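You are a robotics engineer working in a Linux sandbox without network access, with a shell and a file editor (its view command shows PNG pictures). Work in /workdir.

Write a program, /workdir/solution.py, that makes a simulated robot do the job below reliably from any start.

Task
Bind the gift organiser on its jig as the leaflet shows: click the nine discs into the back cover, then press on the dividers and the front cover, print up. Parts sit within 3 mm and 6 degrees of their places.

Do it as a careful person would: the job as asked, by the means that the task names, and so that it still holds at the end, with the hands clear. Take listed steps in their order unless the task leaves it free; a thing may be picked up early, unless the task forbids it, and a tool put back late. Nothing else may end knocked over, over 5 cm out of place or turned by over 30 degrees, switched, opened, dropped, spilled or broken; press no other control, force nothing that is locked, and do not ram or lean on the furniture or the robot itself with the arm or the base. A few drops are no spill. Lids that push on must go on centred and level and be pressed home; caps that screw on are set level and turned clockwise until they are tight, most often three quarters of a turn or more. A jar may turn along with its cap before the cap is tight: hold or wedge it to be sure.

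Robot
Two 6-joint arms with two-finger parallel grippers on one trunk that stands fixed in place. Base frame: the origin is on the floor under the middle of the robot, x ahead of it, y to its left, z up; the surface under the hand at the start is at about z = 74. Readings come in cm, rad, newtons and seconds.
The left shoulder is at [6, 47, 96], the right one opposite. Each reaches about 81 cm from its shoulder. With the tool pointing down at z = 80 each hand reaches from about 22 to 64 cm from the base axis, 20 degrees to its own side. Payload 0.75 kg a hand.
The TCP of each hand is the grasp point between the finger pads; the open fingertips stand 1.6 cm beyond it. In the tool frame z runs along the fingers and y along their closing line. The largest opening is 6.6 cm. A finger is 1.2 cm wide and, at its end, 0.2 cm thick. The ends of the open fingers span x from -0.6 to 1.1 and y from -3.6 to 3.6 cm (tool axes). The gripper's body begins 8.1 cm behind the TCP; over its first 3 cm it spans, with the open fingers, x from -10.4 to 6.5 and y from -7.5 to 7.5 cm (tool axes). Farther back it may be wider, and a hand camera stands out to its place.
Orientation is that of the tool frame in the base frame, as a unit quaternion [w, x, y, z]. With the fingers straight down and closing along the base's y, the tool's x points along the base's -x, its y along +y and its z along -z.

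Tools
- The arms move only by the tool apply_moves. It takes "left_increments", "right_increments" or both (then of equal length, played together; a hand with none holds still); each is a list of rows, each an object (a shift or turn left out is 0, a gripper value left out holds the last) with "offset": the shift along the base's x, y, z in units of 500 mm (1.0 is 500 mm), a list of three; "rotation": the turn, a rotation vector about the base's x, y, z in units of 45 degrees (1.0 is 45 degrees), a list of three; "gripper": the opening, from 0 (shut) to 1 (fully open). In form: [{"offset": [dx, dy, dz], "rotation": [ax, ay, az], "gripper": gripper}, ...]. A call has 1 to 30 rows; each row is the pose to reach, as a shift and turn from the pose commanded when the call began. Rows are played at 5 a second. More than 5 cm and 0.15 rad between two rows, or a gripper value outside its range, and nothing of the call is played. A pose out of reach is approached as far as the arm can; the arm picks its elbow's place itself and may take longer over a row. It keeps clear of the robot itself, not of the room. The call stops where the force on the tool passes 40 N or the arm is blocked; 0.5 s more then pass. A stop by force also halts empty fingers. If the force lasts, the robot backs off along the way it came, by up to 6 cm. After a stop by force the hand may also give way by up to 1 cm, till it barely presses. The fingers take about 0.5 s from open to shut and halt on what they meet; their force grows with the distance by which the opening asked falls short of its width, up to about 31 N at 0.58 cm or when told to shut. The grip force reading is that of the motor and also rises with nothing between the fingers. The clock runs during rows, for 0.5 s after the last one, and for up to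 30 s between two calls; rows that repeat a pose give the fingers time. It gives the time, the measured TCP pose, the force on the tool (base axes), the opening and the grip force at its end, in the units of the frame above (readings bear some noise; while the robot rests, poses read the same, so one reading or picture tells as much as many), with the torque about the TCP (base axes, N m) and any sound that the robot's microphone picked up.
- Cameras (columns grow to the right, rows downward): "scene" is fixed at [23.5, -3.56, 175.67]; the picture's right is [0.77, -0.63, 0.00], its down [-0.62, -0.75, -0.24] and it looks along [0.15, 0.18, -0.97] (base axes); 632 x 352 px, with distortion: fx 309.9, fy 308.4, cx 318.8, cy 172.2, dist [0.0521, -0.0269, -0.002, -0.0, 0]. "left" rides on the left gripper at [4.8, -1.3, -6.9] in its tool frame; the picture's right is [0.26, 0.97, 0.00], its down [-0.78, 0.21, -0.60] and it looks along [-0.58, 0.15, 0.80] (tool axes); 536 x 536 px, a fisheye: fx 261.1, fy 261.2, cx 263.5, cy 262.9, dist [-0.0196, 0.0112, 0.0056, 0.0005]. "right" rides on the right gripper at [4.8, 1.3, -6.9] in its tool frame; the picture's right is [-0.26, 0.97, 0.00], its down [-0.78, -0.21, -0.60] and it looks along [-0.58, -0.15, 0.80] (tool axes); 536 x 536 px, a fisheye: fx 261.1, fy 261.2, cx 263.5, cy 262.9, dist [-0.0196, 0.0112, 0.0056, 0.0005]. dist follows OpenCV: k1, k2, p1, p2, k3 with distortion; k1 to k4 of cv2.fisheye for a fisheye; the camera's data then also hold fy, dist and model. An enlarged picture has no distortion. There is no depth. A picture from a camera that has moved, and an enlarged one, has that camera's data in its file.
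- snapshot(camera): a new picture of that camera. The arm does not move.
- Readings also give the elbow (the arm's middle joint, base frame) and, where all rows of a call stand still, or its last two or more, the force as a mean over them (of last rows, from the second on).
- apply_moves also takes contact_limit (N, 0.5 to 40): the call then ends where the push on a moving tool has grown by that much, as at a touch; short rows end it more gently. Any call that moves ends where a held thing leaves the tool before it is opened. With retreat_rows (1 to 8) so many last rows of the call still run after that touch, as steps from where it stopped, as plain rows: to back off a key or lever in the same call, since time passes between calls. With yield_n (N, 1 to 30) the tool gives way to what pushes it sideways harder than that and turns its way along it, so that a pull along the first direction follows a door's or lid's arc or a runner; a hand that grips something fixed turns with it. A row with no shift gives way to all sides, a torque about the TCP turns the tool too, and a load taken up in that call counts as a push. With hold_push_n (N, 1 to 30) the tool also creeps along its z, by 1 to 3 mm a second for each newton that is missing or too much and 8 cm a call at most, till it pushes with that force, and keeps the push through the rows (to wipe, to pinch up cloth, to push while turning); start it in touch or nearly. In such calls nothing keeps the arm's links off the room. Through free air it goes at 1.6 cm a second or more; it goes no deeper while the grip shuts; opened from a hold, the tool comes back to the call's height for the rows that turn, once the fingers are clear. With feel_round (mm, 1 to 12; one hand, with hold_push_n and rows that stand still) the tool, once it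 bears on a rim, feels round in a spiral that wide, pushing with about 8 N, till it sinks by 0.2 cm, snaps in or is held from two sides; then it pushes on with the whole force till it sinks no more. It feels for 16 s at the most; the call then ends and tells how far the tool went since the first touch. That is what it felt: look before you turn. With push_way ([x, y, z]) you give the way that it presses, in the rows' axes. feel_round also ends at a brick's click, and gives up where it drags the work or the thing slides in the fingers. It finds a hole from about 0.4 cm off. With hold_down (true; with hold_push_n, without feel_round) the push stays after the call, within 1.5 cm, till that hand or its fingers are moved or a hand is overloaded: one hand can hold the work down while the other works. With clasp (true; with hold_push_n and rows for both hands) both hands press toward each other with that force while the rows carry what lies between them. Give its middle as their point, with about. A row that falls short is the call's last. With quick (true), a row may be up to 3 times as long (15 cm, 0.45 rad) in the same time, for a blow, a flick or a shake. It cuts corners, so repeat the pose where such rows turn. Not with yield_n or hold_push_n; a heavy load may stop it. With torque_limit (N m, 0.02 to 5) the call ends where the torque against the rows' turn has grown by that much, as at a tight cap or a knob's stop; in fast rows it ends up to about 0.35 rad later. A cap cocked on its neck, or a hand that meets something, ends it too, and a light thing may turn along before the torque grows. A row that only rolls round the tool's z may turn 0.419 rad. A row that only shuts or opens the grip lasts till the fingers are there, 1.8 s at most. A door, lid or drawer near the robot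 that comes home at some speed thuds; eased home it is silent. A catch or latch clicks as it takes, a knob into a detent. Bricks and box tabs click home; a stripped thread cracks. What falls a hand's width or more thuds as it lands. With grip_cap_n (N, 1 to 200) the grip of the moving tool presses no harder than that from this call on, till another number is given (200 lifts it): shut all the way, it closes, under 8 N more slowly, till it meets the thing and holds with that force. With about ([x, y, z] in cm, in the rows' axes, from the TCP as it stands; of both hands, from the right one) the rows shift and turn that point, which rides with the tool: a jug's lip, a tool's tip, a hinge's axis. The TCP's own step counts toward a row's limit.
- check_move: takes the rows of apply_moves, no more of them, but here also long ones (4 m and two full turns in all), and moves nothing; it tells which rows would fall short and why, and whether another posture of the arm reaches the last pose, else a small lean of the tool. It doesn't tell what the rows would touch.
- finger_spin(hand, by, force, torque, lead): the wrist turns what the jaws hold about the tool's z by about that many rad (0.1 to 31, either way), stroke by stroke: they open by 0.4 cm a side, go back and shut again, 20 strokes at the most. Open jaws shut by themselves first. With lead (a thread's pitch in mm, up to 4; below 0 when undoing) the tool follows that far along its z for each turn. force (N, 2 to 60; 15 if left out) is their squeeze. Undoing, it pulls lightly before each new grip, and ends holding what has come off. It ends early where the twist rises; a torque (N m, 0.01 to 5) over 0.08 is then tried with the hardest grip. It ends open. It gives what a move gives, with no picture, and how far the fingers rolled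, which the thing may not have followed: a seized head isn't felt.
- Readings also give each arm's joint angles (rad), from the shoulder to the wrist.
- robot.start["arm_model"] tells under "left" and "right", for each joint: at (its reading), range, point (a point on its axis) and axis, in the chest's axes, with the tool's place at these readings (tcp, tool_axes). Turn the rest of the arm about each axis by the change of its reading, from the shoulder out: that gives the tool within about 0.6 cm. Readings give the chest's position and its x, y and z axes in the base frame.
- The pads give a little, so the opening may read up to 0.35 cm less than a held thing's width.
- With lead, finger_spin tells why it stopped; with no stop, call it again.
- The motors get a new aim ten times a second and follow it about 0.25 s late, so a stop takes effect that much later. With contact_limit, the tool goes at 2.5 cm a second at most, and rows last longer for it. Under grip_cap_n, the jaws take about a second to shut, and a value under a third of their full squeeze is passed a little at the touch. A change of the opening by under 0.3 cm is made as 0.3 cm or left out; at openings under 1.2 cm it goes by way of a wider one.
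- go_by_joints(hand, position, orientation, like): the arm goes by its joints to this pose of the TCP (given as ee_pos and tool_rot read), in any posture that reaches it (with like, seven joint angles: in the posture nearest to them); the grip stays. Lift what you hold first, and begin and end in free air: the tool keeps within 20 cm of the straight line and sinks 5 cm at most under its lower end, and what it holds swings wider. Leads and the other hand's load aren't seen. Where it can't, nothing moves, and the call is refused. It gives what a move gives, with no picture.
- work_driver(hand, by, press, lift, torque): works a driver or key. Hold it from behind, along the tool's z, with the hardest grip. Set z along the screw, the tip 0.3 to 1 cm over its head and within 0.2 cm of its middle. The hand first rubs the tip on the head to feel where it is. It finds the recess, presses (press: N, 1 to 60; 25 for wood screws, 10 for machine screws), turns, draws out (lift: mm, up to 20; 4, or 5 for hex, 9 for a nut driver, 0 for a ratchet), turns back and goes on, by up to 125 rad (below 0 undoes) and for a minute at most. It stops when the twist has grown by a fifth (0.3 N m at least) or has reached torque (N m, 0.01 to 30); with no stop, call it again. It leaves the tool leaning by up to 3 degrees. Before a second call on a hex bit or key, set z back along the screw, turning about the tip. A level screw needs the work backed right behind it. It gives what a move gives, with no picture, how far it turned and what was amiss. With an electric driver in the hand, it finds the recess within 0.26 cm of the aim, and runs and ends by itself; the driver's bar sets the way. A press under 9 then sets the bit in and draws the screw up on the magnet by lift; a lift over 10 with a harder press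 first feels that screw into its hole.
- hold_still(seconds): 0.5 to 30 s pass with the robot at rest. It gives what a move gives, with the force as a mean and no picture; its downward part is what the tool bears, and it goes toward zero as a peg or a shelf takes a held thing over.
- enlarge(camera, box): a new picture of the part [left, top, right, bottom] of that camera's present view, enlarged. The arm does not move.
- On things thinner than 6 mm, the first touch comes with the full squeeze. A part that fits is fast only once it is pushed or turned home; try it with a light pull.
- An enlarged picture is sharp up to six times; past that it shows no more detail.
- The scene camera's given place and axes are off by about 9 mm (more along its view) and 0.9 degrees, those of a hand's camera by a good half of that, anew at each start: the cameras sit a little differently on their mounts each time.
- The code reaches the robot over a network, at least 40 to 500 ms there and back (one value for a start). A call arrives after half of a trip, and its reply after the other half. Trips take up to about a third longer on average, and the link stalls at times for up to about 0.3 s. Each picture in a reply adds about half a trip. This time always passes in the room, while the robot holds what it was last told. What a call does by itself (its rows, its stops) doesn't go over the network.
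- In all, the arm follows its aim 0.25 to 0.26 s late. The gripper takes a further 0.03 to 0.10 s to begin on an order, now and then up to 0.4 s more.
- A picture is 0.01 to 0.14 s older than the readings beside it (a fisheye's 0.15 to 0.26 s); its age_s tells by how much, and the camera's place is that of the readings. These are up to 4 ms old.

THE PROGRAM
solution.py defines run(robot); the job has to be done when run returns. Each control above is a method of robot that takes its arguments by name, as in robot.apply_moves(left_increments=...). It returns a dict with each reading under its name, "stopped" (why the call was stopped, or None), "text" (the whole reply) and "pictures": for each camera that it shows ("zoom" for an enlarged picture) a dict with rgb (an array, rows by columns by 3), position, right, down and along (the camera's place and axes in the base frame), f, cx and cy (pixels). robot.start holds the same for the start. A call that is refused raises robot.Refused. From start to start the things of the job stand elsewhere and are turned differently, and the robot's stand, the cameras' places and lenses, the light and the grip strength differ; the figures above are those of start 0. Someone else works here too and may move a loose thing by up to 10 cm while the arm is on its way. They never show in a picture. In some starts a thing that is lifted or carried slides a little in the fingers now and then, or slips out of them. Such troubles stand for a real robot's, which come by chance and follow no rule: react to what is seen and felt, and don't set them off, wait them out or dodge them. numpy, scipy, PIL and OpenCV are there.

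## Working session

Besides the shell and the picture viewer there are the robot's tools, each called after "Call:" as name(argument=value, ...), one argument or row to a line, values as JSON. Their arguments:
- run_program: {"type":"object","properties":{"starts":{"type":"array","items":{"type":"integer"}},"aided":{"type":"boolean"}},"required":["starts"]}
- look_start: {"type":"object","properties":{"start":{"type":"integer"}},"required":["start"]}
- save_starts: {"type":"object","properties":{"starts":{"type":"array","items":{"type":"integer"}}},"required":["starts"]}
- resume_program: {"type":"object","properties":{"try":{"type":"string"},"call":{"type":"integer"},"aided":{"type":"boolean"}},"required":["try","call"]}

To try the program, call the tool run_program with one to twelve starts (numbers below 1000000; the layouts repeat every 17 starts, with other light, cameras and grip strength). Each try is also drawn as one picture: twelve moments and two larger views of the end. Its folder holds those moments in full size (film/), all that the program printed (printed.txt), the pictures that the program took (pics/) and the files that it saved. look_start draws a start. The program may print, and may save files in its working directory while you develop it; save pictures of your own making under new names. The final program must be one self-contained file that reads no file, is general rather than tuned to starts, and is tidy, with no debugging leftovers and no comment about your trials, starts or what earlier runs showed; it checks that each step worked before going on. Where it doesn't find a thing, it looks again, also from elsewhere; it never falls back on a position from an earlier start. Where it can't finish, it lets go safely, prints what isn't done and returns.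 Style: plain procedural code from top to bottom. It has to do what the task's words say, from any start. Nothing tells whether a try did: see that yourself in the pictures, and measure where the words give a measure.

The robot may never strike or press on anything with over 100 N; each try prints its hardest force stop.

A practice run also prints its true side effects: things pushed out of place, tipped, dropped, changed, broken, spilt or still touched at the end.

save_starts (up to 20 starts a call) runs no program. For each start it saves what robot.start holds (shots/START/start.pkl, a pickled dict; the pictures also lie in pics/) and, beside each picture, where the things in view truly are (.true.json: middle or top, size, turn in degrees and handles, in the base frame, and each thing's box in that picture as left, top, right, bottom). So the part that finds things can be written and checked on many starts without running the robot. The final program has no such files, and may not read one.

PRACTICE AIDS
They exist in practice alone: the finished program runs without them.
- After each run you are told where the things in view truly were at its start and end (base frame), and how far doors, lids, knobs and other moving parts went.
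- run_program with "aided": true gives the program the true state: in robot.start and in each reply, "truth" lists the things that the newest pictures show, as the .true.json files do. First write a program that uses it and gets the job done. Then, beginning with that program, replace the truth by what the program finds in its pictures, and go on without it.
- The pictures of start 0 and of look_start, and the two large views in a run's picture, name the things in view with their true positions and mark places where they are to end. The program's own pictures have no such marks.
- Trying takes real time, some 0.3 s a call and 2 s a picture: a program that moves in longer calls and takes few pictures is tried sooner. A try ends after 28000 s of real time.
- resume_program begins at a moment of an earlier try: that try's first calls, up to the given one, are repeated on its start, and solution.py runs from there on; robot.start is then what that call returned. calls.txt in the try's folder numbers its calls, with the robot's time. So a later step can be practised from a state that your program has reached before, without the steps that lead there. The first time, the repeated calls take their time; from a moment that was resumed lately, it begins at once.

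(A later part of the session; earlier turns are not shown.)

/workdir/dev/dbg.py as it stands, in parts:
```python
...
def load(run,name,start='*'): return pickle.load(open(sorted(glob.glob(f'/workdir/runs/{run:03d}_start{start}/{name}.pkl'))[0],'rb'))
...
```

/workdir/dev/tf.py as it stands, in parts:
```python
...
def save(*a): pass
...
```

Call:
run_program(
  starts=[236,237,238,239,240,241,242,243,244,245,246,247],
)

```text
start 236: the program ran to its end; ended at 880 s after 644 calls; force stops 0; side effects: none; picture: runs/059_start236/film.png
truly, at the start (base frame, cm): gold binding disc middle [34.6, 39.7, 76.3], turned -91.0 degrees; gold binding disc middle [34.5, 34.5, 76.3], turned -91.0 degrees; gold binding disc middle [34.5, 29.3, 76.3], turned -91.0 degrees; gold binding disc middle [41.6, 39.6, 76.3], turned -91.0 degrees; gold binding disc middle [41.5, 34.4, 76.3], turned -91.0 degrees; gold binding disc middle [41.5, 29.2, 76.3], turned -91.0 degrees; gold binding disc middle [48.6, 39.5, 76.3], turned -91.0 degrees; gold binding disc middle [48.5, 34.3, 76.3], turned -91.0 degrees; gold binding disc middle [48.5, 29.1, 76.3], turned -91.0 degrees; green budget divider middle [41.4, -20.8, 84.7], turned 87.0 degrees; yellow gifts divider middle [41.8, -11.8, 84.7], turned 87.0 degrees; pink cards divider middle [41.3, -23.8, 84.7], turned 87.0 degrees; purple party divider middle [41.7, -14.8, 84.7], turned 87.0 degrees; blue menu divider middle [41.6, -17.8, 84.7], turned 87.0 degrees; floral front cover middle [41.1, -26.9, 84.7], turned -93.0 degrees; red check back cover middle [39.4, 7.8, 76.7], turned -90.0 degrees
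truly, at the end (base frame, cm): gold binding disc middle [44.5, 17.9, 77.2], turned -90.0 degrees; gold binding disc middle [36.9, 17.9, 77.2], turned -89.0 degrees; gold binding disc middle [29.2, 17.8, 77.2], turned -90.0 degrees; gold binding disc middle [47.0, 17.9, 77.2], turned -90.0 degrees; gold binding disc middle [39.4, 17.9, 77.2], turned -90.0 degrees; gold binding disc middle [31.8, 17.8, 77.2], turned -89.0 degrees; gold binding disc middle [49.6, 17.9, 77.2], turned -90.0 degrees; gold binding disc middle [41.9, 17.9, 77.2], turned -90.0 degrees; gold binding disc middle [34.3, 17.9, 77.2], turned -90.0 degrees; green budget divider middle [39.4, 7.9, 76.8], turned -90.0 degrees; yellow gifts divider middle [39.4, 7.9, 77.0], turned -90.0 degrees; pink cards divider middle [39.4, 7.9, 77.2], turned -90.0 degrees; purple party divider middle [39.5, 7.9, 77.4], turned -89.0 degrees; blue menu divider middle [39.5, 7.9, 77.5], turned -89.0 degrees; floral front cover middle [39.4, 7.9, 77.7], turned -90.0 degrees; red check back cover middle [39.4, 7.9, 76.7], turned -90.0 degrees
Done: nine discs, five dividers and the front cover clicked home.

start 237: the program ran to its end; ended at 893 s after 572 calls; force stops 0; side effects: none; picture: runs/059_start237/film.png
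truly, at the start (base frame, cm): gold binding disc middle [34.9, 39.5, 76.3], turned -92.0 degrees; gold binding disc middle [34.7, 34.3, 76.3], turned -92.0 degrees; gold binding disc middle [34.5, 29.1, 76.3], turned -92.0 degrees; gold binding disc middle [41.9, 39.2, 76.3], turned -92.0 degrees; gold binding disc middle [41.7, 34.0, 76.3], turned -92.0 degrees; gold binding disc middle [41.5, 28.8, 76.3], turned -92.0 degrees; gold binding disc middle [48.9, 38.9, 76.3], turned -92.0 degrees; gold binding disc middle [48.7, 33.7, 76.3], turned -92.0 degrees; gold binding disc middle [48.5, 28.5, 76.3], turned -92.0 degrees; green budget divider middle [39.2, -20.1, 84.7], turned 92.0 degrees; yellow gifts divider middle [38.9, -11.1, 84.7], turned 92.0 degrees; pink cards divider middle [39.4, -23.1, 84.7], turned 92.0 degrees; purple party divider middle [39.0, -14.1, 84.7], turned 92.0 degrees; blue menu divider middle [39.1, -17.1, 84.7], turned 92.0 degrees; floral front cover middle [39.5, -26.2, 84.7], turned -88.0 degrees; red check back cover middle [39.4, 7.8, 76.7], turned -90.0 degrees
truly, at the end (base frame, cm): gold binding disc middle [44.6, 17.8, 77.2], turned -91.0 degrees; gold binding disc middle [37.0, 17.8, 77.2], turned -90.0 degrees; gold binding disc middle [29.3, 17.8, 77.2], turned -90.0 degrees; gold binding disc middle [47.1, 17.8, 77.2], turned -92.0 degrees; gold binding disc middle [39.5, 17.8, 77.2], turned -90.0 degrees; gold binding disc middle [31.9, 17.8, 77.2], turned -90.0 degrees; gold binding disc middle [49.7, 17.7, 77.2], turned -91.0 degrees; gold binding disc middle [42.0, 17.8, 77.2], turned -91.0 degrees; gold binding disc middle [34.4, 17.8, 77.2], turned -90.0 degrees; green budget divider middle [39.4, 7.8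, 76.8], turned -90.0 degrees; yellow gifts divider middle [39.5, 7.8, 77.0], turned -90.0 degrees; pink cards divider middle [39.4, 7.8, 77.2], turned -91.0 degrees; purple party divider middle [39.4, 7.8, 77.4], turned -90.0 degrees; blue menu divider middle [39.4, 7.8, 77.5], turned -90.0 degrees; floral front cover middle [39.5, 7.8, 77.7], turned -90.0 degrees; red check back cover middle [39.4, 7.8, 76.7], turned -90.0 degrees
Done: nine discs, five dividers and the front cover clicked home.

start 238: the program ran to its end; ended at 849 s after 555 calls; force stops 0; side effects: none; picture: runs/059_start238/film.png
truly, at the start (base frame, cm): gold binding disc middle [38.1, 44.1, 76.3], turned -86.0 degrees; gold binding disc middle [38.4, 38.9, 76.3], turned -86.0 degrees; gold binding disc middle [38.8, 33.8, 76.3], turned -86.0 degrees; gold binding disc middle [45.1, 44.6, 76.3], turned -86.0 degrees; gold binding disc middle [45.4, 39.4, 76.3], turned -86.0 degrees; gold binding disc middle [45.8, 34.2, 76.3], turned -86.0 degrees; gold binding disc middle [52.1, 45.1, 76.3], turned -86.0 degrees; gold binding disc middle [52.4, 39.9, 76.3], turned -86.0 degrees; gold binding disc middle [52.8, 34.7, 76.3], turned -86.0 degrees; green budget divider middle [43.6, -14.5, 84.7], turned 97.0 degrees; yellow gifts divider middle [42.5, -5.6, 84.7], turned 97.0 degrees; pink cards divider middle [44.0, -17.5, 84.7], turned 97.0 degrees; purple party divider middle [42.9, -8.5, 84.7], turned 97.0 degrees; blue menu divider middle [43.3, -11.5, 84.7], turned 97.0 degrees; floral front cover middle [44.4, -20.5, 84.7], turned -83.0 degrees; red christmas t-shirt middle [67.5, -40.6, 78.2], its own corners (two of the hem, then the upper outer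 ends) [[66.8, -33.4, 74.6], [68.6, -40.4, 74.5], [57.5, -44.9, 74.5], [75.5, -35.3, 74.5]], the middle of its top edge [66.0, -46.4, 75.1], 18% lying open
truly, at the end (base frame, cm): gold binding disc middle [49.5, 22.8, 77.2], turned -90.0 degrees; gold binding disc middle [41.9, 22.9, 77.2], turned -90.0 degrees; gold binding disc middle [34.2, 22.9, 77.2], turned -89.0 degrees; gold binding disc middle [52.0, 22.8, 77.2], turned -90.0 degrees; gold binding disc middle [44.4, 22.8, 77.2], turned -90.0 degrees; gold binding disc middle [36.8, 22.9, 77.2], turned -90.0 degrees; gold binding disc middle [54.6, 22.8, 77.2], turned -90.0 degrees; gold binding disc middle [46.9, 22.8, 77.2], turned -90.0 degrees; gold binding disc middle [39.3, 22.9, 77.2], turned -90.0 degrees; green budget divider middle [44.4, 12.8, 76.8], turned -90.0 degrees; yellow gifts divider middle [44.3, 12.8, 77.0], turned -90.0 degrees; pink cards divider middle [44.3, 12.8, 77.2], turned -90.0 degrees; purple party divider middle [44.4, 12.8, 77.4], turned -90.0 degrees; blue menu divider middle [44.5, 12.8, 77.5], turned -90.0 degrees; floral front cover middle [44.4, 12.8, 77.7], turned -90.0 degrees; red check back cover middle [44.4, 12.8, 76.7], turned -90.0 degrees
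Done: nine discs, five dividers and the front cover clicked home.

start 239: the program ran to its end; ended at 948 s after 549 calls; force stops 0; side effects: none; picture: runs/059_start239/film.png
truly, at the start (base frame, cm): gold binding disc middle [38.1, 42.9, 76.3], turned -88.0 degrees; gold binding disc middle [38.3, 37.7, 76.3], turned -88.0 degrees; gold binding disc middle [38.5, 32.5, 76.3], turned -88.0 degrees; gold binding disc middle [45.1, 43.1, 76.3], turned -88.0 degrees; gold binding disc middle [45.3, 37.9, 76.3], turned -88.0 degrees; gold binding disc middle [45.5, 32.7, 76.3], turned -88.0 degrees; gold binding disc middle [52.1, 43.4, 76.3], turned -88.0 degrees; gold binding disc middle [52.3, 38.2, 76.3], turned -88.0 degrees; gold binding disc middle [52.5, 33.0, 76.3], turned -88.0 degrees; green budget divider middle [42.8, -15.2, 84.7], turned 83.0 degrees; yellow gifts divider middle [43.9, -6.3, 84.7], turned 83.0 degrees; pink cards divider middle [42.4, -18.2, 84.7], turned 83.0 degrees; purple party divider middle [43.5, -9.2, 84.7], turned 83.0 degrees; blue menu divider middle [43.1, -12.2, 84.7], turned 83.0 degrees; floral front cover middle [42.0, -21.2, 84.7], turned -97.0 degrees; disc holder middle [45.3, 37.9, 74.8], turned -88.0 degrees
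truly, at the end (base frame, cm): gold binding disc middle [49.5, 22.8, 77.2], turned -90.0 degrees; gold binding disc middle [41.9, 22.8, 77.2], turned -91.0 degrees; gold binding disc middle [34.3, 22.8, 77.2], turned -90.0 degrees; gold binding disc middle [52.1, 22.8, 77.2], turned -91.0 degrees; gold binding disc middle [44.4, 22.8, 77.2], turned -91.0 degrees; gold binding disc middle [36.8, 22.8, 77.2], turned -91.0 degrees; gold binding disc middle [54.6, 22.8, 77.2], turned -90.0 degrees; gold binding disc middle [47.0, 22.8, 77.2], turned -91.0 degrees; gold binding disc middle [39.4, 22.8, 77.2], turned -90.0 degrees; green budget divider middle [44.5, 12.8, 76.8], turned -90.0 degrees; yellow gifts divider middle [44.4, 12.8, 77.0], turned -90.0 degrees; pink cards divider middle [44.4, 12.8, 77.2], turned -90.0 degrees; purple party divider middle [44.4, 12.8, 77.4], turned -90.0 degrees; blue menu divider middle [44.5, 12.8, 77.5], turned -89.0 degrees; floral front cover middle [44.5, 12.8, 77.7], turned -90.0 degrees; red check back cover middle [44.4, 12.8, 76.7], turned -90.0 degrees
Done: nine discs, five dividers and the front cover clicked home.

start 240: the program ran to its end; ended at 921 s after 560 calls; force stops 0; side effects: none; picture: runs/059_start240/film.png
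truly, at the start (base frame, cm): gold binding disc middle [33.1, 38.0, 76.3], turned -98.0 degrees; gold binding disc middle [32.4, 32.9, 76.3], turned -98.0 degrees; gold binding disc middle [31.7, 27.7, 76.3], turned -98.0 degrees; gold binding disc middle [40.0, 37.1, 76.3], turned -98.0 degrees; gold binding disc middle [39.3, 32.0, 76.3], turned -98.0 degrees; gold binding disc middle [38.7, 26.8, 76.3], turned -98.0 degrees; gold binding disc middle [47.0, 36.2, 76.3], turned -98.0 degrees; gold binding disc middle [46.3, 31.0, 76.3], turned -98.0 degrees; gold binding disc middle [45.6, 25.9, 76.3], turned -98.0 degrees; green budget divider middle [39.1, -19.7, 84.7], turned 81.0 degrees; yellow gifts divider middle [40.5, -10.8, 84.7], turned 81.0 degrees; pink cards divider middle [38.7, -22.7, 84.7], turned 81.0 degrees; purple party divider middle [40.0, -13.8, 84.7], turned 81.0 degrees; blue menu divider middle [39.6, -16.8, 84.7], turned 81.0 degrees; floral front cover middle [38.2, -25.7, 84.7], turned -99.0 degrees; disc holder middle [39.3, 32.0, 74.8], turned -98.0 degrees
truly, at the end (base frame, cm): gold binding disc middle [44.5, 17.8, 77.2], turned -91.0 degrees; gold binding disc middle [36.9, 17.8, 77.2], turned -91.0 degrees; gold binding disc middle [29.2, 17.8, 77.2], turned -90.0 degrees; gold binding disc middle [47.0, 17.8, 77.2], turned -91.0 degrees; gold binding disc middle [39.4, 17.8, 77.2], turned -91.0 degrees; gold binding disc middle [31.8, 17.8, 77.2], turned -90.0 degrees; gold binding disc middle [49.6, 17.8, 77.2], turned -91.0 degrees; gold binding disc middle [41.9, 17.8, 77.2], turned -91.0 degrees; gold binding disc middle [34.3, 17.8, 77.2], turned -90.0 degrees; green budget divider middle [39.4, 7.8, 76.8],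 turned -90.0 degrees; yellow gifts divider middle [39.4, 7.8, 77.0], turned -90.0 degrees; pink cards divider middle [39.4, 7.8, 77.2], turned -90.0 degrees; purple party divider middle [39.3, 7.8, 77.4], turned -90.0 degrees; blue menu divider middle [39.4, 7.8, 77.5], turned -90.0 degrees; floral front cover middle [39.4, 7.8, 77.7], turned -90.0 degrees; red check back cover middle [39.4, 7.8, 76.7], turned -90.0 degrees
Done: nine discs, five dividers and the front cover clicked home.

start 241: the program ran to its end; ended at 828 s after 578 calls; force stops 1, the hardest at 40 N; side effects: none; picture: runs/059_start241/film.png
truly, at the start (base frame, cm): gold binding disc middle [43.4, 39.5, 76.3], turned -87.0 degrees; gold binding disc middle [43.7, 34.3, 76.3], turned -87.0 degrees; gold binding disc middle [44.0, 29.1, 76.3], turned -87.0 degrees; gold binding disc middle [50.4, 39.9, 76.3], turned -87.0 degrees; gold binding disc middle [50.7, 34.7, 76.3], turned -87.0 degrees; gold binding disc middle [51.0, 29.5, 76.3], turned -87.0 degrees; gold binding disc middle [57.3, 40.3, 76.3], turned -87.0 degrees; gold binding disc middle [57.6, 35.1, 76.3], turned -87.0 degrees; gold binding disc middle [57.9, 29.9, 76.3], turned -87.0 degrees; green budget divider middle [50.4, -20.8, 84.7], turned 81.0 degrees; yellow gifts divider middle [51.8, -11.9, 84.7], turned 81.0 degrees; pink cards divider middle [49.9, -23.8, 84.7], turned 81.0 degrees; purple party divider middle [51.3, -14.9, 84.7], turned 81.0 degrees; blue menu divider middle [50.9, -17.9, 84.7], turned 81.0 degrees; floral front cover middle [49.5, -26.8, 84.7], turned -99.0 degrees; disc holder middle [50.7, 34.7, 74.8], turned -87.0 degrees
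truly, at the end (base frame, cm): gold binding disc middle [54.5, 17.9, 77.2], turned -90.0 degrees; gold binding disc middle [46.9, 17.9, 77.2], turned -90.0 degrees; gold binding disc middle [39.2, 17.9, 77.2], turned -89.0 degrees; gold binding disc middle [57.0, 18.0, 77.2], turned -90.0 degrees; gold binding disc middle [49.4, 17.9, 77.2], turned -89.0 degrees; gold binding disc middle [41.8, 17.9, 77.2], turned -89.0 degrees; gold binding disc middle [59.6, 18.0, 77.2], turned -90.0 degrees; gold binding disc middle [51.9, 17.9, 77.2], turned -90.0 degrees; gold binding disc middle [44.3, 17.9, 77.2], turned -90.0 degrees; green budget divider middle [49.4, 7.9, 76.8], turned -90.0 degrees; yellow gifts divider middle [49.4, 7.9, 77.0], turned -90.0 degrees; pink cards divider middle [49.4, 7.9, 77.2], turned -90.0 degrees; purple party divider middle [49.4, 7.9, 77.4], turned -90.0 degrees; blue menu divider middle [49.5, 7.9, 77.5], turned -89.0 degrees; floral front cover middle [49.4, 7.9, 77.7], turned -90.0 degrees; red check back cover middle [49.4, 7.9, 76.7], turned -90.0 degrees
Done: nine discs, five dividers and the front cover clicked home.

start 242: the program ran to its end; ended at 850 s after 541 calls; force stops 0; side effects: none; picture: runs/059_start242/film.png
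truly, at the start (base frame, cm): gold binding disc middle [40.8, 45.4, 76.3], turned -103.0 degrees; gold binding disc middle [39.6, 40.3, 76.3], turned -103.0 degrees; gold binding disc middle [38.4, 35.2, 76.3], turned -103.0 degrees; gold binding disc middle [47.6, 43.7, 76.3], turned -103.0 degrees; gold binding disc middle [46.4, 38.7, 76.3], turned -103.0 degrees; gold binding disc middle [45.2, 33.6, 76.3], turned -103.0 degrees; gold binding disc middle [54.4, 42.1, 76.3], turned -103.0 degrees; gold binding disc middle [53.2, 37.1, 76.3], turned -103.0 degrees; gold binding disc middle [52.0, 32.0, 76.3], turned -103.0 degrees; green budget divider middle [43.4, -15.7, 84.7], turned 104.0 degrees; yellow gifts divider middle [41.2, -6.9, 84.7], turned 104.0 degrees; pink cards divider middle [44.2, -18.6, 84.7], turned 104.0 degrees; purple party divider middle [41.9, -9.8, 84.7], turned 104.0 degrees; blue menu divider middle [42.7, -12.7, 84.7], turned 104.0 degrees; floral front cover middle [44.9, -21.5, 84.7], turned -76.0 degrees; red check back cover middle [44.4, 12.8, 76.7], turned -90.0 degrees
truly, at the end (base frame, cm): gold binding disc middle [49.5, 22.9, 77.2], turned -90.0 degrees; gold binding disc middle [41.9, 22.9, 77.2], turned -90.0 degrees; gold binding disc middle [34.3, 22.9, 77.2], turned -90.0 degrees; gold binding disc middle [52.0, 22.9, 77.2], turned -90.0 degrees; gold binding disc middle [44.4, 22.9, 77.2], turned -90.0 degrees; gold binding disc middle [36.8, 22.9, 77.2], turned -90.0 degrees; gold binding disc middle [54.6, 22.9, 77.2], turned -90.0 degrees; gold binding disc middle [47.0, 22.9, 77.2], turned -90.0 degrees; gold binding disc middle [39.3, 22.9, 77.2], turned -89.0 degrees; green budget divider middle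 [44.5, 12.9, 76.8], turned -90.0 degrees; yellow gifts divider middle [44.4, 12.9, 77.0], turned -90.0 degrees; pink cards divider middle [44.4, 12.9, 77.2], turned -90.0 degrees; purple party divider middle [44.5, 12.9, 77.4], turned -90.0 degrees; blue menu divider middle [44.6, 12.9, 77.5], turned -89.0 degrees; floral front cover middle [44.4, 12.9, 77.7], turned -90.0 degrees; red check back cover middle [44.4, 12.9, 76.7], turned -90.0 degrees
Done: nine discs, five dividers and the front cover clicked home.

start 243: the program ran to its end; ended at 895 s after 558 calls; force stops 0; side effects: none; picture: runs/059_start243/film.png
truly, at the start (base frame, cm): gold binding disc middle [34.5, 39.6, 76.3], turned -101.0 degrees; gold binding disc middle [33.5, 34.5, 76.3], turned -101.0 degrees; gold binding disc middle [32.5, 29.4, 76.3], turned -101.0 degrees; gold binding disc middle [41.4, 38.2, 76.3], turned -101.0 degrees; gold binding disc middle [40.4, 33.1, 76.3], turned -101.0 degrees; gold binding disc middle [39.3, 28.1, 76.3], turned -101.0 degrees; gold binding disc middle [48.2, 36.9, 76.3], turned -101.0 degrees; gold binding disc middle [47.2, 31.8, 76.3], turned -101.0 degrees; gold binding disc middle [46.2, 26.7, 76.3], turned -101.0 degrees; green budget divider middle [38.4, -19.9, 84.7], turned 86.0 degrees; yellow gifts divider middle [39.1, -10.9, 84.7], turned 86.0 degrees; pink cards divider middle [38.2, -22.9, 84.7], turned 86.0 degrees; purple party divider middle [38.9, -13.9, 84.7], turned 86.0 degrees; blue menu divider middle [38.7, -16.9, 84.7], turned 86.0 degrees; floral front cover middle [38.0, -25.9, 84.7], turned -94.0 degrees; red check back cover middle [39.4, 7.8, 76.7], turned -90.0 degrees
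truly, at the end (base frame, cm): gold binding disc middle [44.5, 17.8, 77.2], turned -90.0 degrees; gold binding disc middle [36.9, 17.8, 77.2], turned -89.0 degrees; gold binding disc middle [29.3, 17.8, 77.2], turned -90.0 degrees; gold binding disc middle [47.1, 17.8, 77.2], turned -91.0 degrees; gold binding disc middle [39.4, 17.8, 77.2], turned -90.0 degrees; gold binding disc middle [31.8, 17.8, 77.2], turned -90.0 degrees; gold binding disc middle [49.6, 17.8, 77.2], turned -90.0 degrees; gold binding disc middle [42.0, 17.8, 77.2], turned -90.0 degrees; gold binding disc middle [34.4, 17.8, 77.2], turned -91.0 degrees; green budget divider middle [39.5, 7.8, 76.8], turned -90.0 degrees; yellow gifts divider middle [39.4, 7.8, 77.0], turned -90.0 degrees; pink cards divider middle [39.4, 7.8, 77.2], turned -90.0 degrees; purple party divider middle [39.4, 7.8, 77.4], turned -90.0 degrees; blue menu divider middle [39.5, 7.8, 77.5], turned -90.0 degrees; floral front cover middle [39.4, 7.8, 77.7], turned -90.0 degrees; red check back cover middle [39.5, 7.8, 76.7], turned -90.0 degrees
Done: nine discs, five dividers and the front cover clicked home.

start 244: the program ran to its end; ended at 824 s after 551 calls; force stops 0; side effects: none; picture: runs/059_start244/film.png
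truly, at the start (base frame, cm): gold binding disc middle [35.2, 37.6, 76.3], turned -87.0 degrees; gold binding disc middle [35.4, 32.4, 76.3], turned -87.0 degrees; gold binding disc middle [35.7, 27.3, 76.3], turned -87.0 degrees; gold binding disc middle [42.2, 38.0, 76.3], turned -87.0 degrees; gold binding disc middle [42.4, 32.8, 76.3], turned -87.0 degrees; gold binding disc middle [42.7, 27.6, 76.3], turned -87.0 degrees; gold binding disc middle [49.2, 38.3, 76.3], turned -87.0 degrees; gold binding disc middle [49.4, 33.1, 76.3], turned -87.0 degrees; gold binding disc middle [49.7, 27.9, 76.3], turned -87.0 degrees; green budget divider middle [38.9, -20.4, 84.7], turned 97.0 degrees; yellow gifts divider middle [37.8, -11.5, 84.7], turned 97.0 degrees; pink cards divider middle [39.3, -23.4, 84.7], turned 97.0 degrees; purple party divider middle [38.2, -14.5, 84.7], turned 97.0 degrees; blue menu divider middle [38.6, -17.5, 84.7], turned 97.0 degrees; floral front cover middle [39.7, -26.5, 84.7], turned -83.0 degrees; red check back cover middle [39.4, 7.8, 76.7], turned -90.0 degrees
truly, at the end (base frame, cm): gold binding disc middle [44.5, 17.8, 77.2], turned -90.0 degrees; gold binding disc middle [36.9, 17.8, 77.2], turned -89.0 degrees; gold binding disc middle [29.2, 17.8, 77.2], turned -90.0 degrees; gold binding disc middle [47.0, 17.8, 77.2], turned -89.0 degrees; gold binding disc middle [39.4, 17.8, 77.2], turned -89.0 degrees; gold binding disc middle [31.8, 17.8, 77.2], turned -89.0 degrees; gold binding disc middle [49.6, 17.8, 77.2], turned -89.0 degrees; gold binding disc middle [41.9, 17.8, 77.2], turned -88.0 degrees; gold binding disc middle [34.3, 17.8, 77.2], turned -89.0 degrees; green budget divider middle [39.4, 7.8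, 76.8], turned -90.0 degrees; yellow gifts divider middle [39.4, 7.8, 77.0], turned -90.0 degrees; pink cards divider middle [39.3, 7.8, 77.2], turned -90.0 degrees; purple party divider middle [39.4, 7.8, 77.4], turned -90.0 degrees; blue menu divider middle [39.4, 7.8, 77.5], turned -90.0 degrees; floral front cover middle [39.4, 7.8, 77.7], turned -90.0 degrees; red check back cover middle [39.4, 7.8, 76.7], turned -90.0 degrees
Done: nine discs, five dividers and the front cover clicked home.

start 245: the program ran to its end; ended at 885 s after 559 calls; force stops 0; side effects: none; picture: runs/059_start245/film.png
truly, at the start (base frame, cm): gold binding disc middle [39.3, 38.7, 76.3], turned -81.0 degrees; gold binding disc middle [40.1, 33.6, 76.3], turned -81.0 degrees; gold binding disc middle [41.0, 28.4, 76.3], turned -81.0 degrees; gold binding disc middle [46.2, 39.8, 76.3], turned -81.0 degrees; gold binding disc middle [47.1, 34.7, 76.3], turned -81.0 degrees; gold binding disc middle [47.9, 29.6, 76.3], turned -81.0 degrees; gold binding disc middle [53.1, 41.0, 76.3], turned -81.0 degrees; gold binding disc middle [54.0, 35.8, 76.3], turned -81.0 degrees; gold binding disc middle [54.8, 30.7, 76.3], turned -81.0 degrees; green budget divider middle [42.4, -20.4, 84.7], turned 90.0 degrees; yellow gifts divider middle [42.5, -11.4, 84.7], turned 90.0 degrees; pink cards divider middle [42.4, -23.4, 84.7], turned 90.0 degrees; purple party divider middle [42.4, -14.4, 84.7], turned 90.0 degrees; blue menu divider middle [42.4, -17.4, 84.7], turned 90.0 degrees; floral front cover middle [42.4, -26.5, 84.7], turned -90.0 degrees; red check back cover middle [44.4, 7.8, 76.7], turned -90.0 degrees
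truly, at the end (base frame, cm): gold binding disc middle [49.5, 17.9, 77.2], turned -90.0 degrees; gold binding disc middle [41.9, 17.9, 77.2], turned -90.0 degrees; gold binding disc middle [34.2, 17.9, 77.2], turned -89.0 degrees; gold binding disc middle [52.0, 17.9, 77.2], turned -90.0 degrees; gold binding disc middle [44.4, 17.9, 77.2], turned -90.0 degrees; gold binding disc middle [36.8, 17.9, 77.2], turned -91.0 degrees; gold binding disc middle [54.6, 17.9, 77.2], turned -90.0 degrees; gold binding disc middle [46.9, 17.9, 77.2], turned -90.0 degrees; gold binding disc middle [39.3, 17.9, 77.2], turned -90.0 degrees; green budget divider middle [44.4, 7.9, 76.8], turned -90.0 degrees; yellow gifts divider middle [44.4, 7.9, 77.0], turned -90.0 degrees; pink cards divider middle [44.4, 7.9, 77.2], turned -90.0 degrees; purple party divider middle [44.4, 7.9, 77.4], turned -90.0 degrees; blue menu divider middle [44.4, 7.9, 77.5], turned -90.0 degrees; floral front cover middle [44.4, 7.9, 77.7], turned -90.0 degrees; red check back cover middle [44.4, 7.9, 76.7], turned -90.0 degrees
Done: nine discs, five dividers and the front cover clicked home.

start 246: the program ran to its end; ended at 709 s after 527 calls; force stops 0; side effects: none; picture: runs/059_start246/film.png
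truly, at the start (base frame, cm): gold binding disc middle [31.9, 38.4, 76.3], turned -85.0 degrees; gold binding disc middle [32.3, 33.2, 76.3], turned -85.0 degrees; gold binding disc middle [32.7, 28.0, 76.3], turned -85.0 degrees; gold binding disc middle [38.8, 39.0, 76.3], turned -85.0 degrees; gold binding disc middle [39.3, 33.8, 76.3], turned -85.0 degrees; gold binding disc middle [39.7, 28.6, 76.3], turned -85.0 degrees; gold binding disc middle [45.8, 39.5, 76.3], turned -85.0 degrees; gold binding disc middle [46.2, 34.4, 76.3], turned -85.0 degrees; gold binding disc middle [46.7, 29.2, 76.3], turned -85.0 degrees; green budget divider middle [39.4, -19.9, 84.7], turned 90.0 degrees; yellow gifts divider middle [39.4, -10.9, 84.7], turned 90.0 degrees; pink cards divider middle [39.4, -22.9, 84.7], turned 90.0 degrees; purple party divider middle [39.4, -13.9, 84.7], turned 90.0 degrees; blue menu divider middle [39.4, -16.9, 84.7], turned 90.0 degrees; floral front cover middle [39.4, -26.0, 84.7], turned -90.0 degrees; red check back cover middle [39.4, 7.8, 76.7], turned -90.0 degrees
truly, at the end (base frame, cm): gold binding disc middle [44.5, 17.8, 77.2], turned -91.0 degrees; gold binding disc middle [36.9, 17.9, 77.2], turned -91.0 degrees; gold binding disc middle [29.3, 17.9, 77.2], turned -91.0 degrees; gold binding disc middle [47.1, 17.8, 77.2], turned -90.0 degrees; gold binding disc middle [39.4, 17.9, 77.2], turned -91.0 degrees; gold binding disc middle [31.8, 17.9, 77.2], turned -91.0 degrees; gold binding disc middle [49.6, 17.8, 77.2], turned -91.0 degrees; gold binding disc middle [42.0, 17.9, 77.2], turned -90.0 degrees; gold binding disc middle [34.4, 17.9, 77.2], turned -91.0 degrees; green budget divider middle [39.3, 7.9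, 76.8], turned -90.0 degrees; yellow gifts divider middle [39.4, 7.9, 77.0], turned -90.0 degrees; pink cards divider middle [39.4, 7.9, 77.2], turned -90.0 degrees; purple party divider middle [39.4, 7.9, 77.4], turned -90.0 degrees; blue menu divider middle [39.5, 7.9, 77.5], turned -90.0 degrees; floral front cover middle [39.4, 7.9, 77.7], turned -90.0 degrees; red check back cover middle [39.4, 7.9, 76.7], turned -90.0 degrees
Done: nine discs, five dividers and the front cover clicked home.

start 247: the program ran to its end; ended at 851 s after 589 calls; force stops 0; side effects: none; picture: runs/059_start247/film.png
truly, at the start (base frame, cm): gold binding disc middle [30.6, 36.5, 76.3], turned -77.0 degrees; gold binding disc middle [31.7, 31.5, 76.3], turned -77.0 degrees; gold binding disc middle [32.9, 26.4, 76.3], turned -77.0 degrees; gold binding disc middle [37.5, 38.1, 76.3], turned -77.0 degrees; gold binding disc middle [38.6, 33.0, 76.3], turned -77.0 degrees; gold binding disc middle [39.7, 27.9, 76.3], turned -77.0 degrees; gold binding disc middle [44.3, 39.6, 76.3], turned -77.0 degrees; gold binding disc middle [45.4, 34.5, 76.3], turned -77.0 degrees; gold binding disc middle [46.5, 29.4, 76.3], turned -77.0 degrees; green budget divider middle [38.5, -19.8, 84.7], turned 92.0 degrees; yellow gifts divider middle [38.2, -10.8, 84.7], turned 92.0 degrees; pink cards divider middle [38.7, -22.8, 84.7], turned 92.0 degrees; purple party divider middle [38.3, -13.8, 84.7], turned 92.0 degrees; blue menu divider middle [38.4, -16.8, 84.7], turned 92.0 degrees; floral front cover middle [38.8, -25.9, 84.7], turned -88.0 degrees; disc holder middle [38.6, 33.0, 74.8], turned -77.0 degrees
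truly, at the end (base frame, cm): gold binding disc middle [44.5, 17.9, 77.2], turned -90.0 degrees; gold binding disc middle [36.9, 17.9, 77.2], turned -89.0 degrees; gold binding disc middle [29.2, 17.9, 77.2], turned -90.0 degrees; gold binding disc middle [47.0, 17.9, 77.2], turned -91.0 degrees; gold binding disc middle [39.4, 17.9, 77.2], turned -90.0 degrees; gold binding disc middle [31.8, 17.9, 77.2], turned -89.0 degrees; gold binding disc middle [49.6, 17.9, 77.2], turned -90.0 degrees; gold binding disc middle [41.9, 17.9, 77.2], turned -90.0 degrees; gold binding disc middle [34.3, 17.9, 77.2], turned -89.0 degrees; green budget divider middle [39.4, 7.9, 76.8], turned -90.0 degrees; yellow gifts divider middle [39.4, 7.9, 77.0], turned -90.0 degrees; pink cards divider middle [39.4, 7.9, 77.2], turned -90.0 degrees; purple party divider middle [39.4, 7.9, 77.4], turned -90.0 degrees; blue menu divider middle [39.4, 7.9, 77.5], turned -90.0 degrees; floral front cover middle [39.4, 7.9, 77.7], turned -90.0 degrees; red check back cover middle [39.4, 7.9, 76.7], turned -90.0 degrees
Done: nine discs, five dividers and the front cover clicked home.
```

```bash
cd /workdir; python3 - <<'E'
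import glob,os,json
from PIL import Image, ImageDraw
dirs=sorted(glob.glob('runs/059_start*'))
W,H=474,264
m=Image.new('RGB',(W*3,H*4))
for i,d in enumerate(dirs):
    im=Image.open(sorted(glob.glob(d+'/film/*.png'))[-1]).convert('RGB').resize((W,H))
    ImageDraw.Draw(im).text((4,4),d[-3:],fill=(255,255,0))
    m.paste(im,((i%3)*W,(i//3)*H))
m.save('/tmp/ends.png')
S=140;H=160
m=Image.new('RGB',(S*12,H*8))
for i,d in enumerate(dirs):
    names=sorted((int(os.path.basename(f).split('_')[0]),os.path.basename(f).split('_')[1][:-4],f) for f in glob.glob(d+'/pics/*.png'))
    r=[k for k,(n,c,f) in enumerate(names) if c=='right' and n>100]
    for j,k in enumerate(r):
        im=Image.open(names[k+2][2]).convert('RGB').crop((110,150,400,481)).resize((S,H))
        ImageDraw.Draw(im).text((4,4),d[-3:],fill=(255,255,0))
        m.paste(im,(i*S,j*H))
    n=[names[k][0] for k in r]+[names[-1][0]]
    surveys=[a for a,c,f in names if c=='left' and a>150 and json.load(open(f[:-3]+'json'))['position'][2]>114]
    print(d[-3:],n[0],[b-a for a,b in zip(n,n[1:])],'surveys',surveys,[[names[k+q][0]-names[k][0] for q in range(1,5)] for k in r if names[k+4][0]-names[k][0]>18])
m.save('/tmp/lifts2.png')
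E
grep -v "apply_moves$\|snapshot$\|enlarge$" runs/059_start241/calls.txt; cat runs/059_start241/printed.txt; cmp solution.py runs/059_start241/solution.py && echo "same file as run"
```

```text
236 329 [62, 51, 62, 45, 113, 26] surveys [] []
237 331 [51, 52, 44, 46, 65, 27] surveys [541] [[6, 15, 17, 19]]
238 329 [53, 44, 46, 49, 52, 25] surveys [] []
239 325 [46, 46, 46, 60, 43, 27] surveys [] []
240 345 [46, 49, 43, 44, 46, 30] surveys [] []
241 325 [54, 79, 44, 45, 44, 29] surveys [] []
242 314 [47, 63, 44, 44, 45, 26] surveys [] []
243 322 [17, 48, 47, 46, 46, 46, 29] surveys [] [[13, 16, 17, 23]]
244 321 [49, 45, 46, 45, 45, 41] surveys [] []
245 341 [53, 46, 44, 46, 43, 29] surveys [] []
246 310 [49, 43, 48, 48, 43, 25] surveys [] []
247 309 [51, 43, 50, 43, 107, 29] surveys [] []
Done: nine discs, five dividers and the front cover clicked home.
same file as run
```

View /tmp/ends.png

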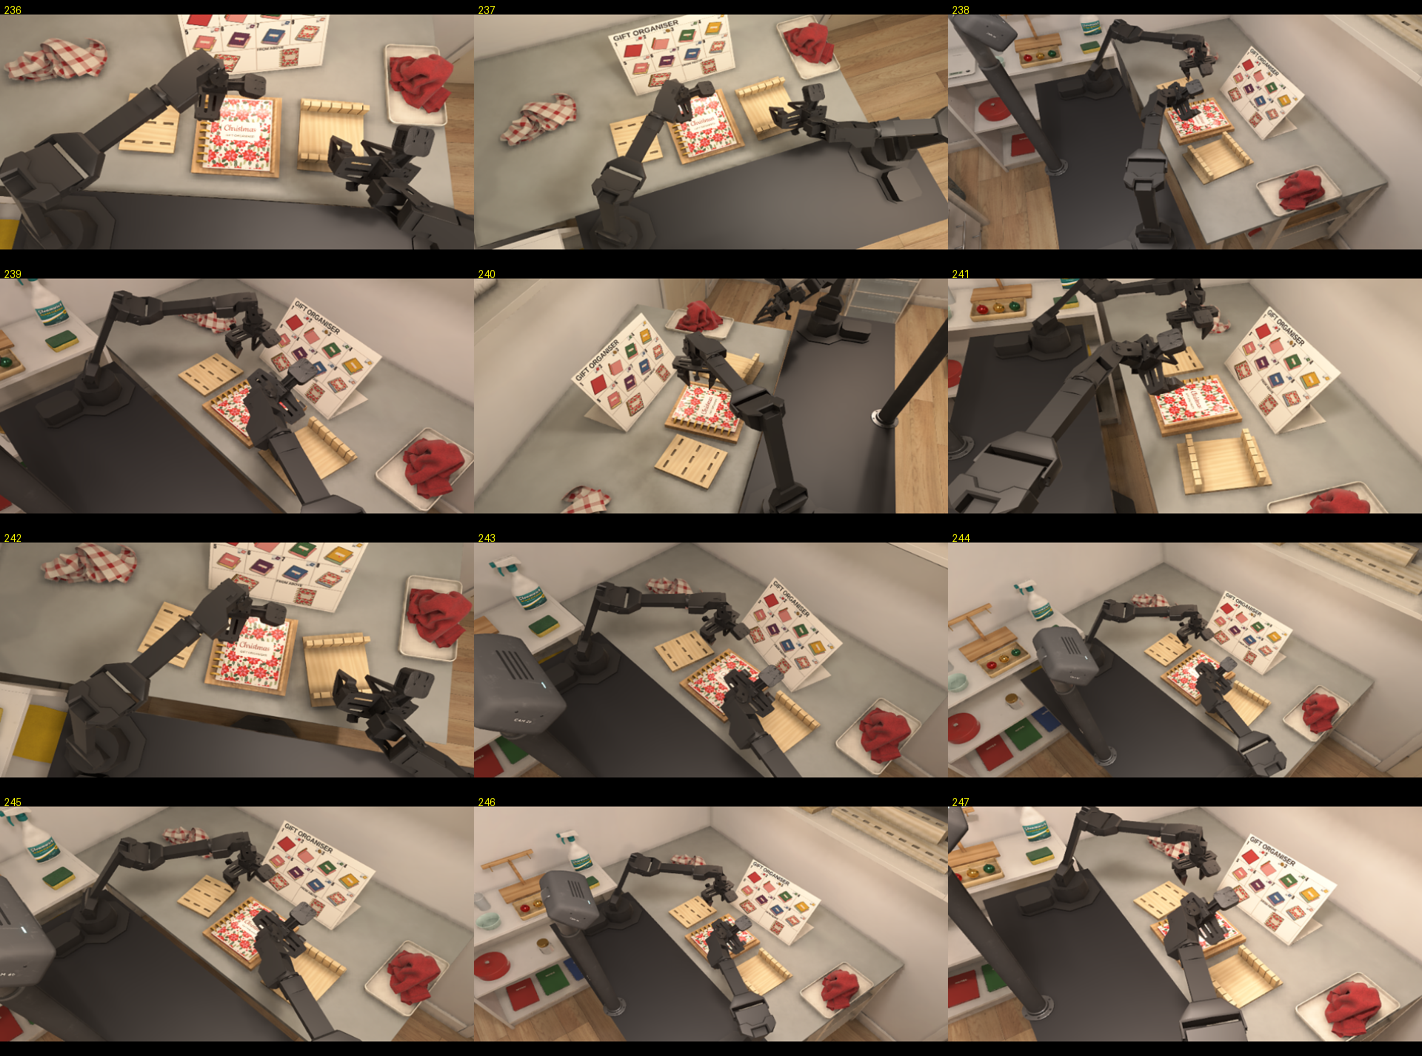

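View /tmp/lifts2.png

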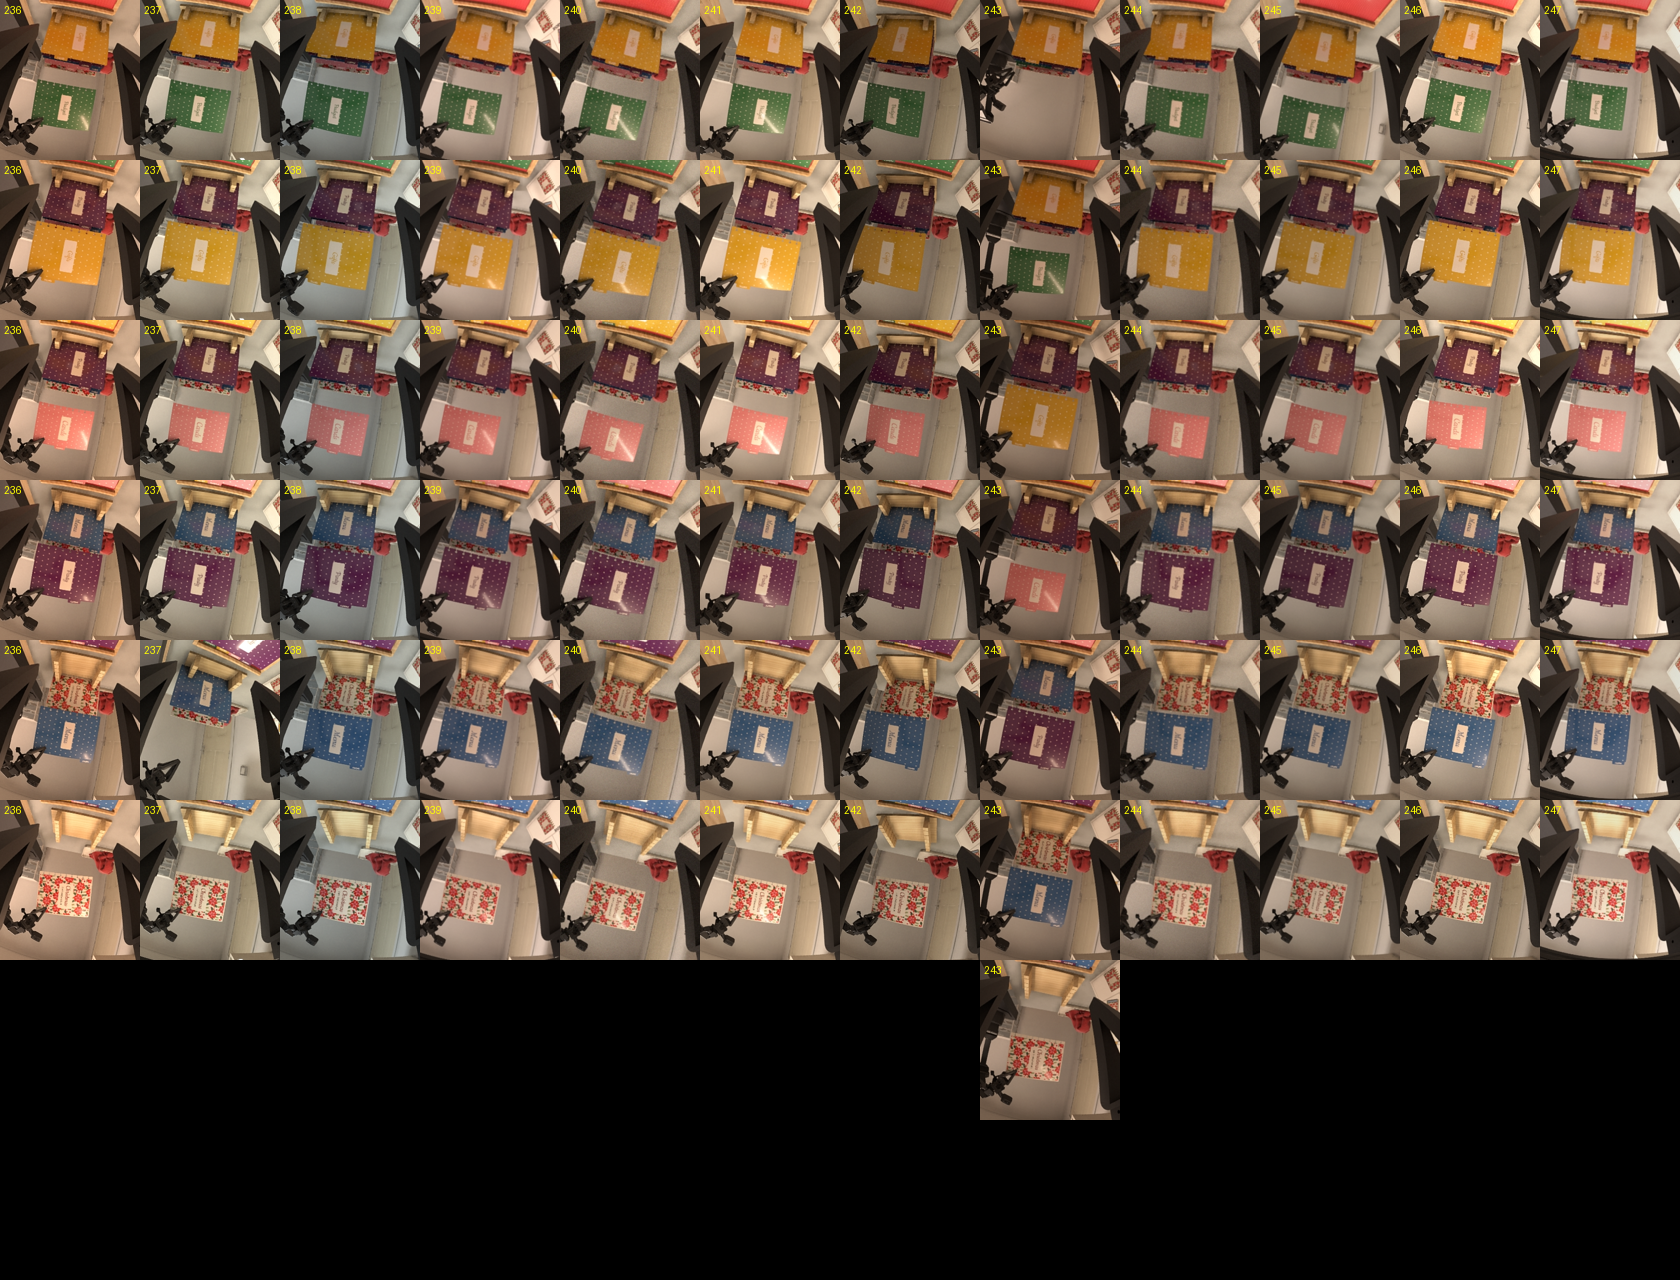

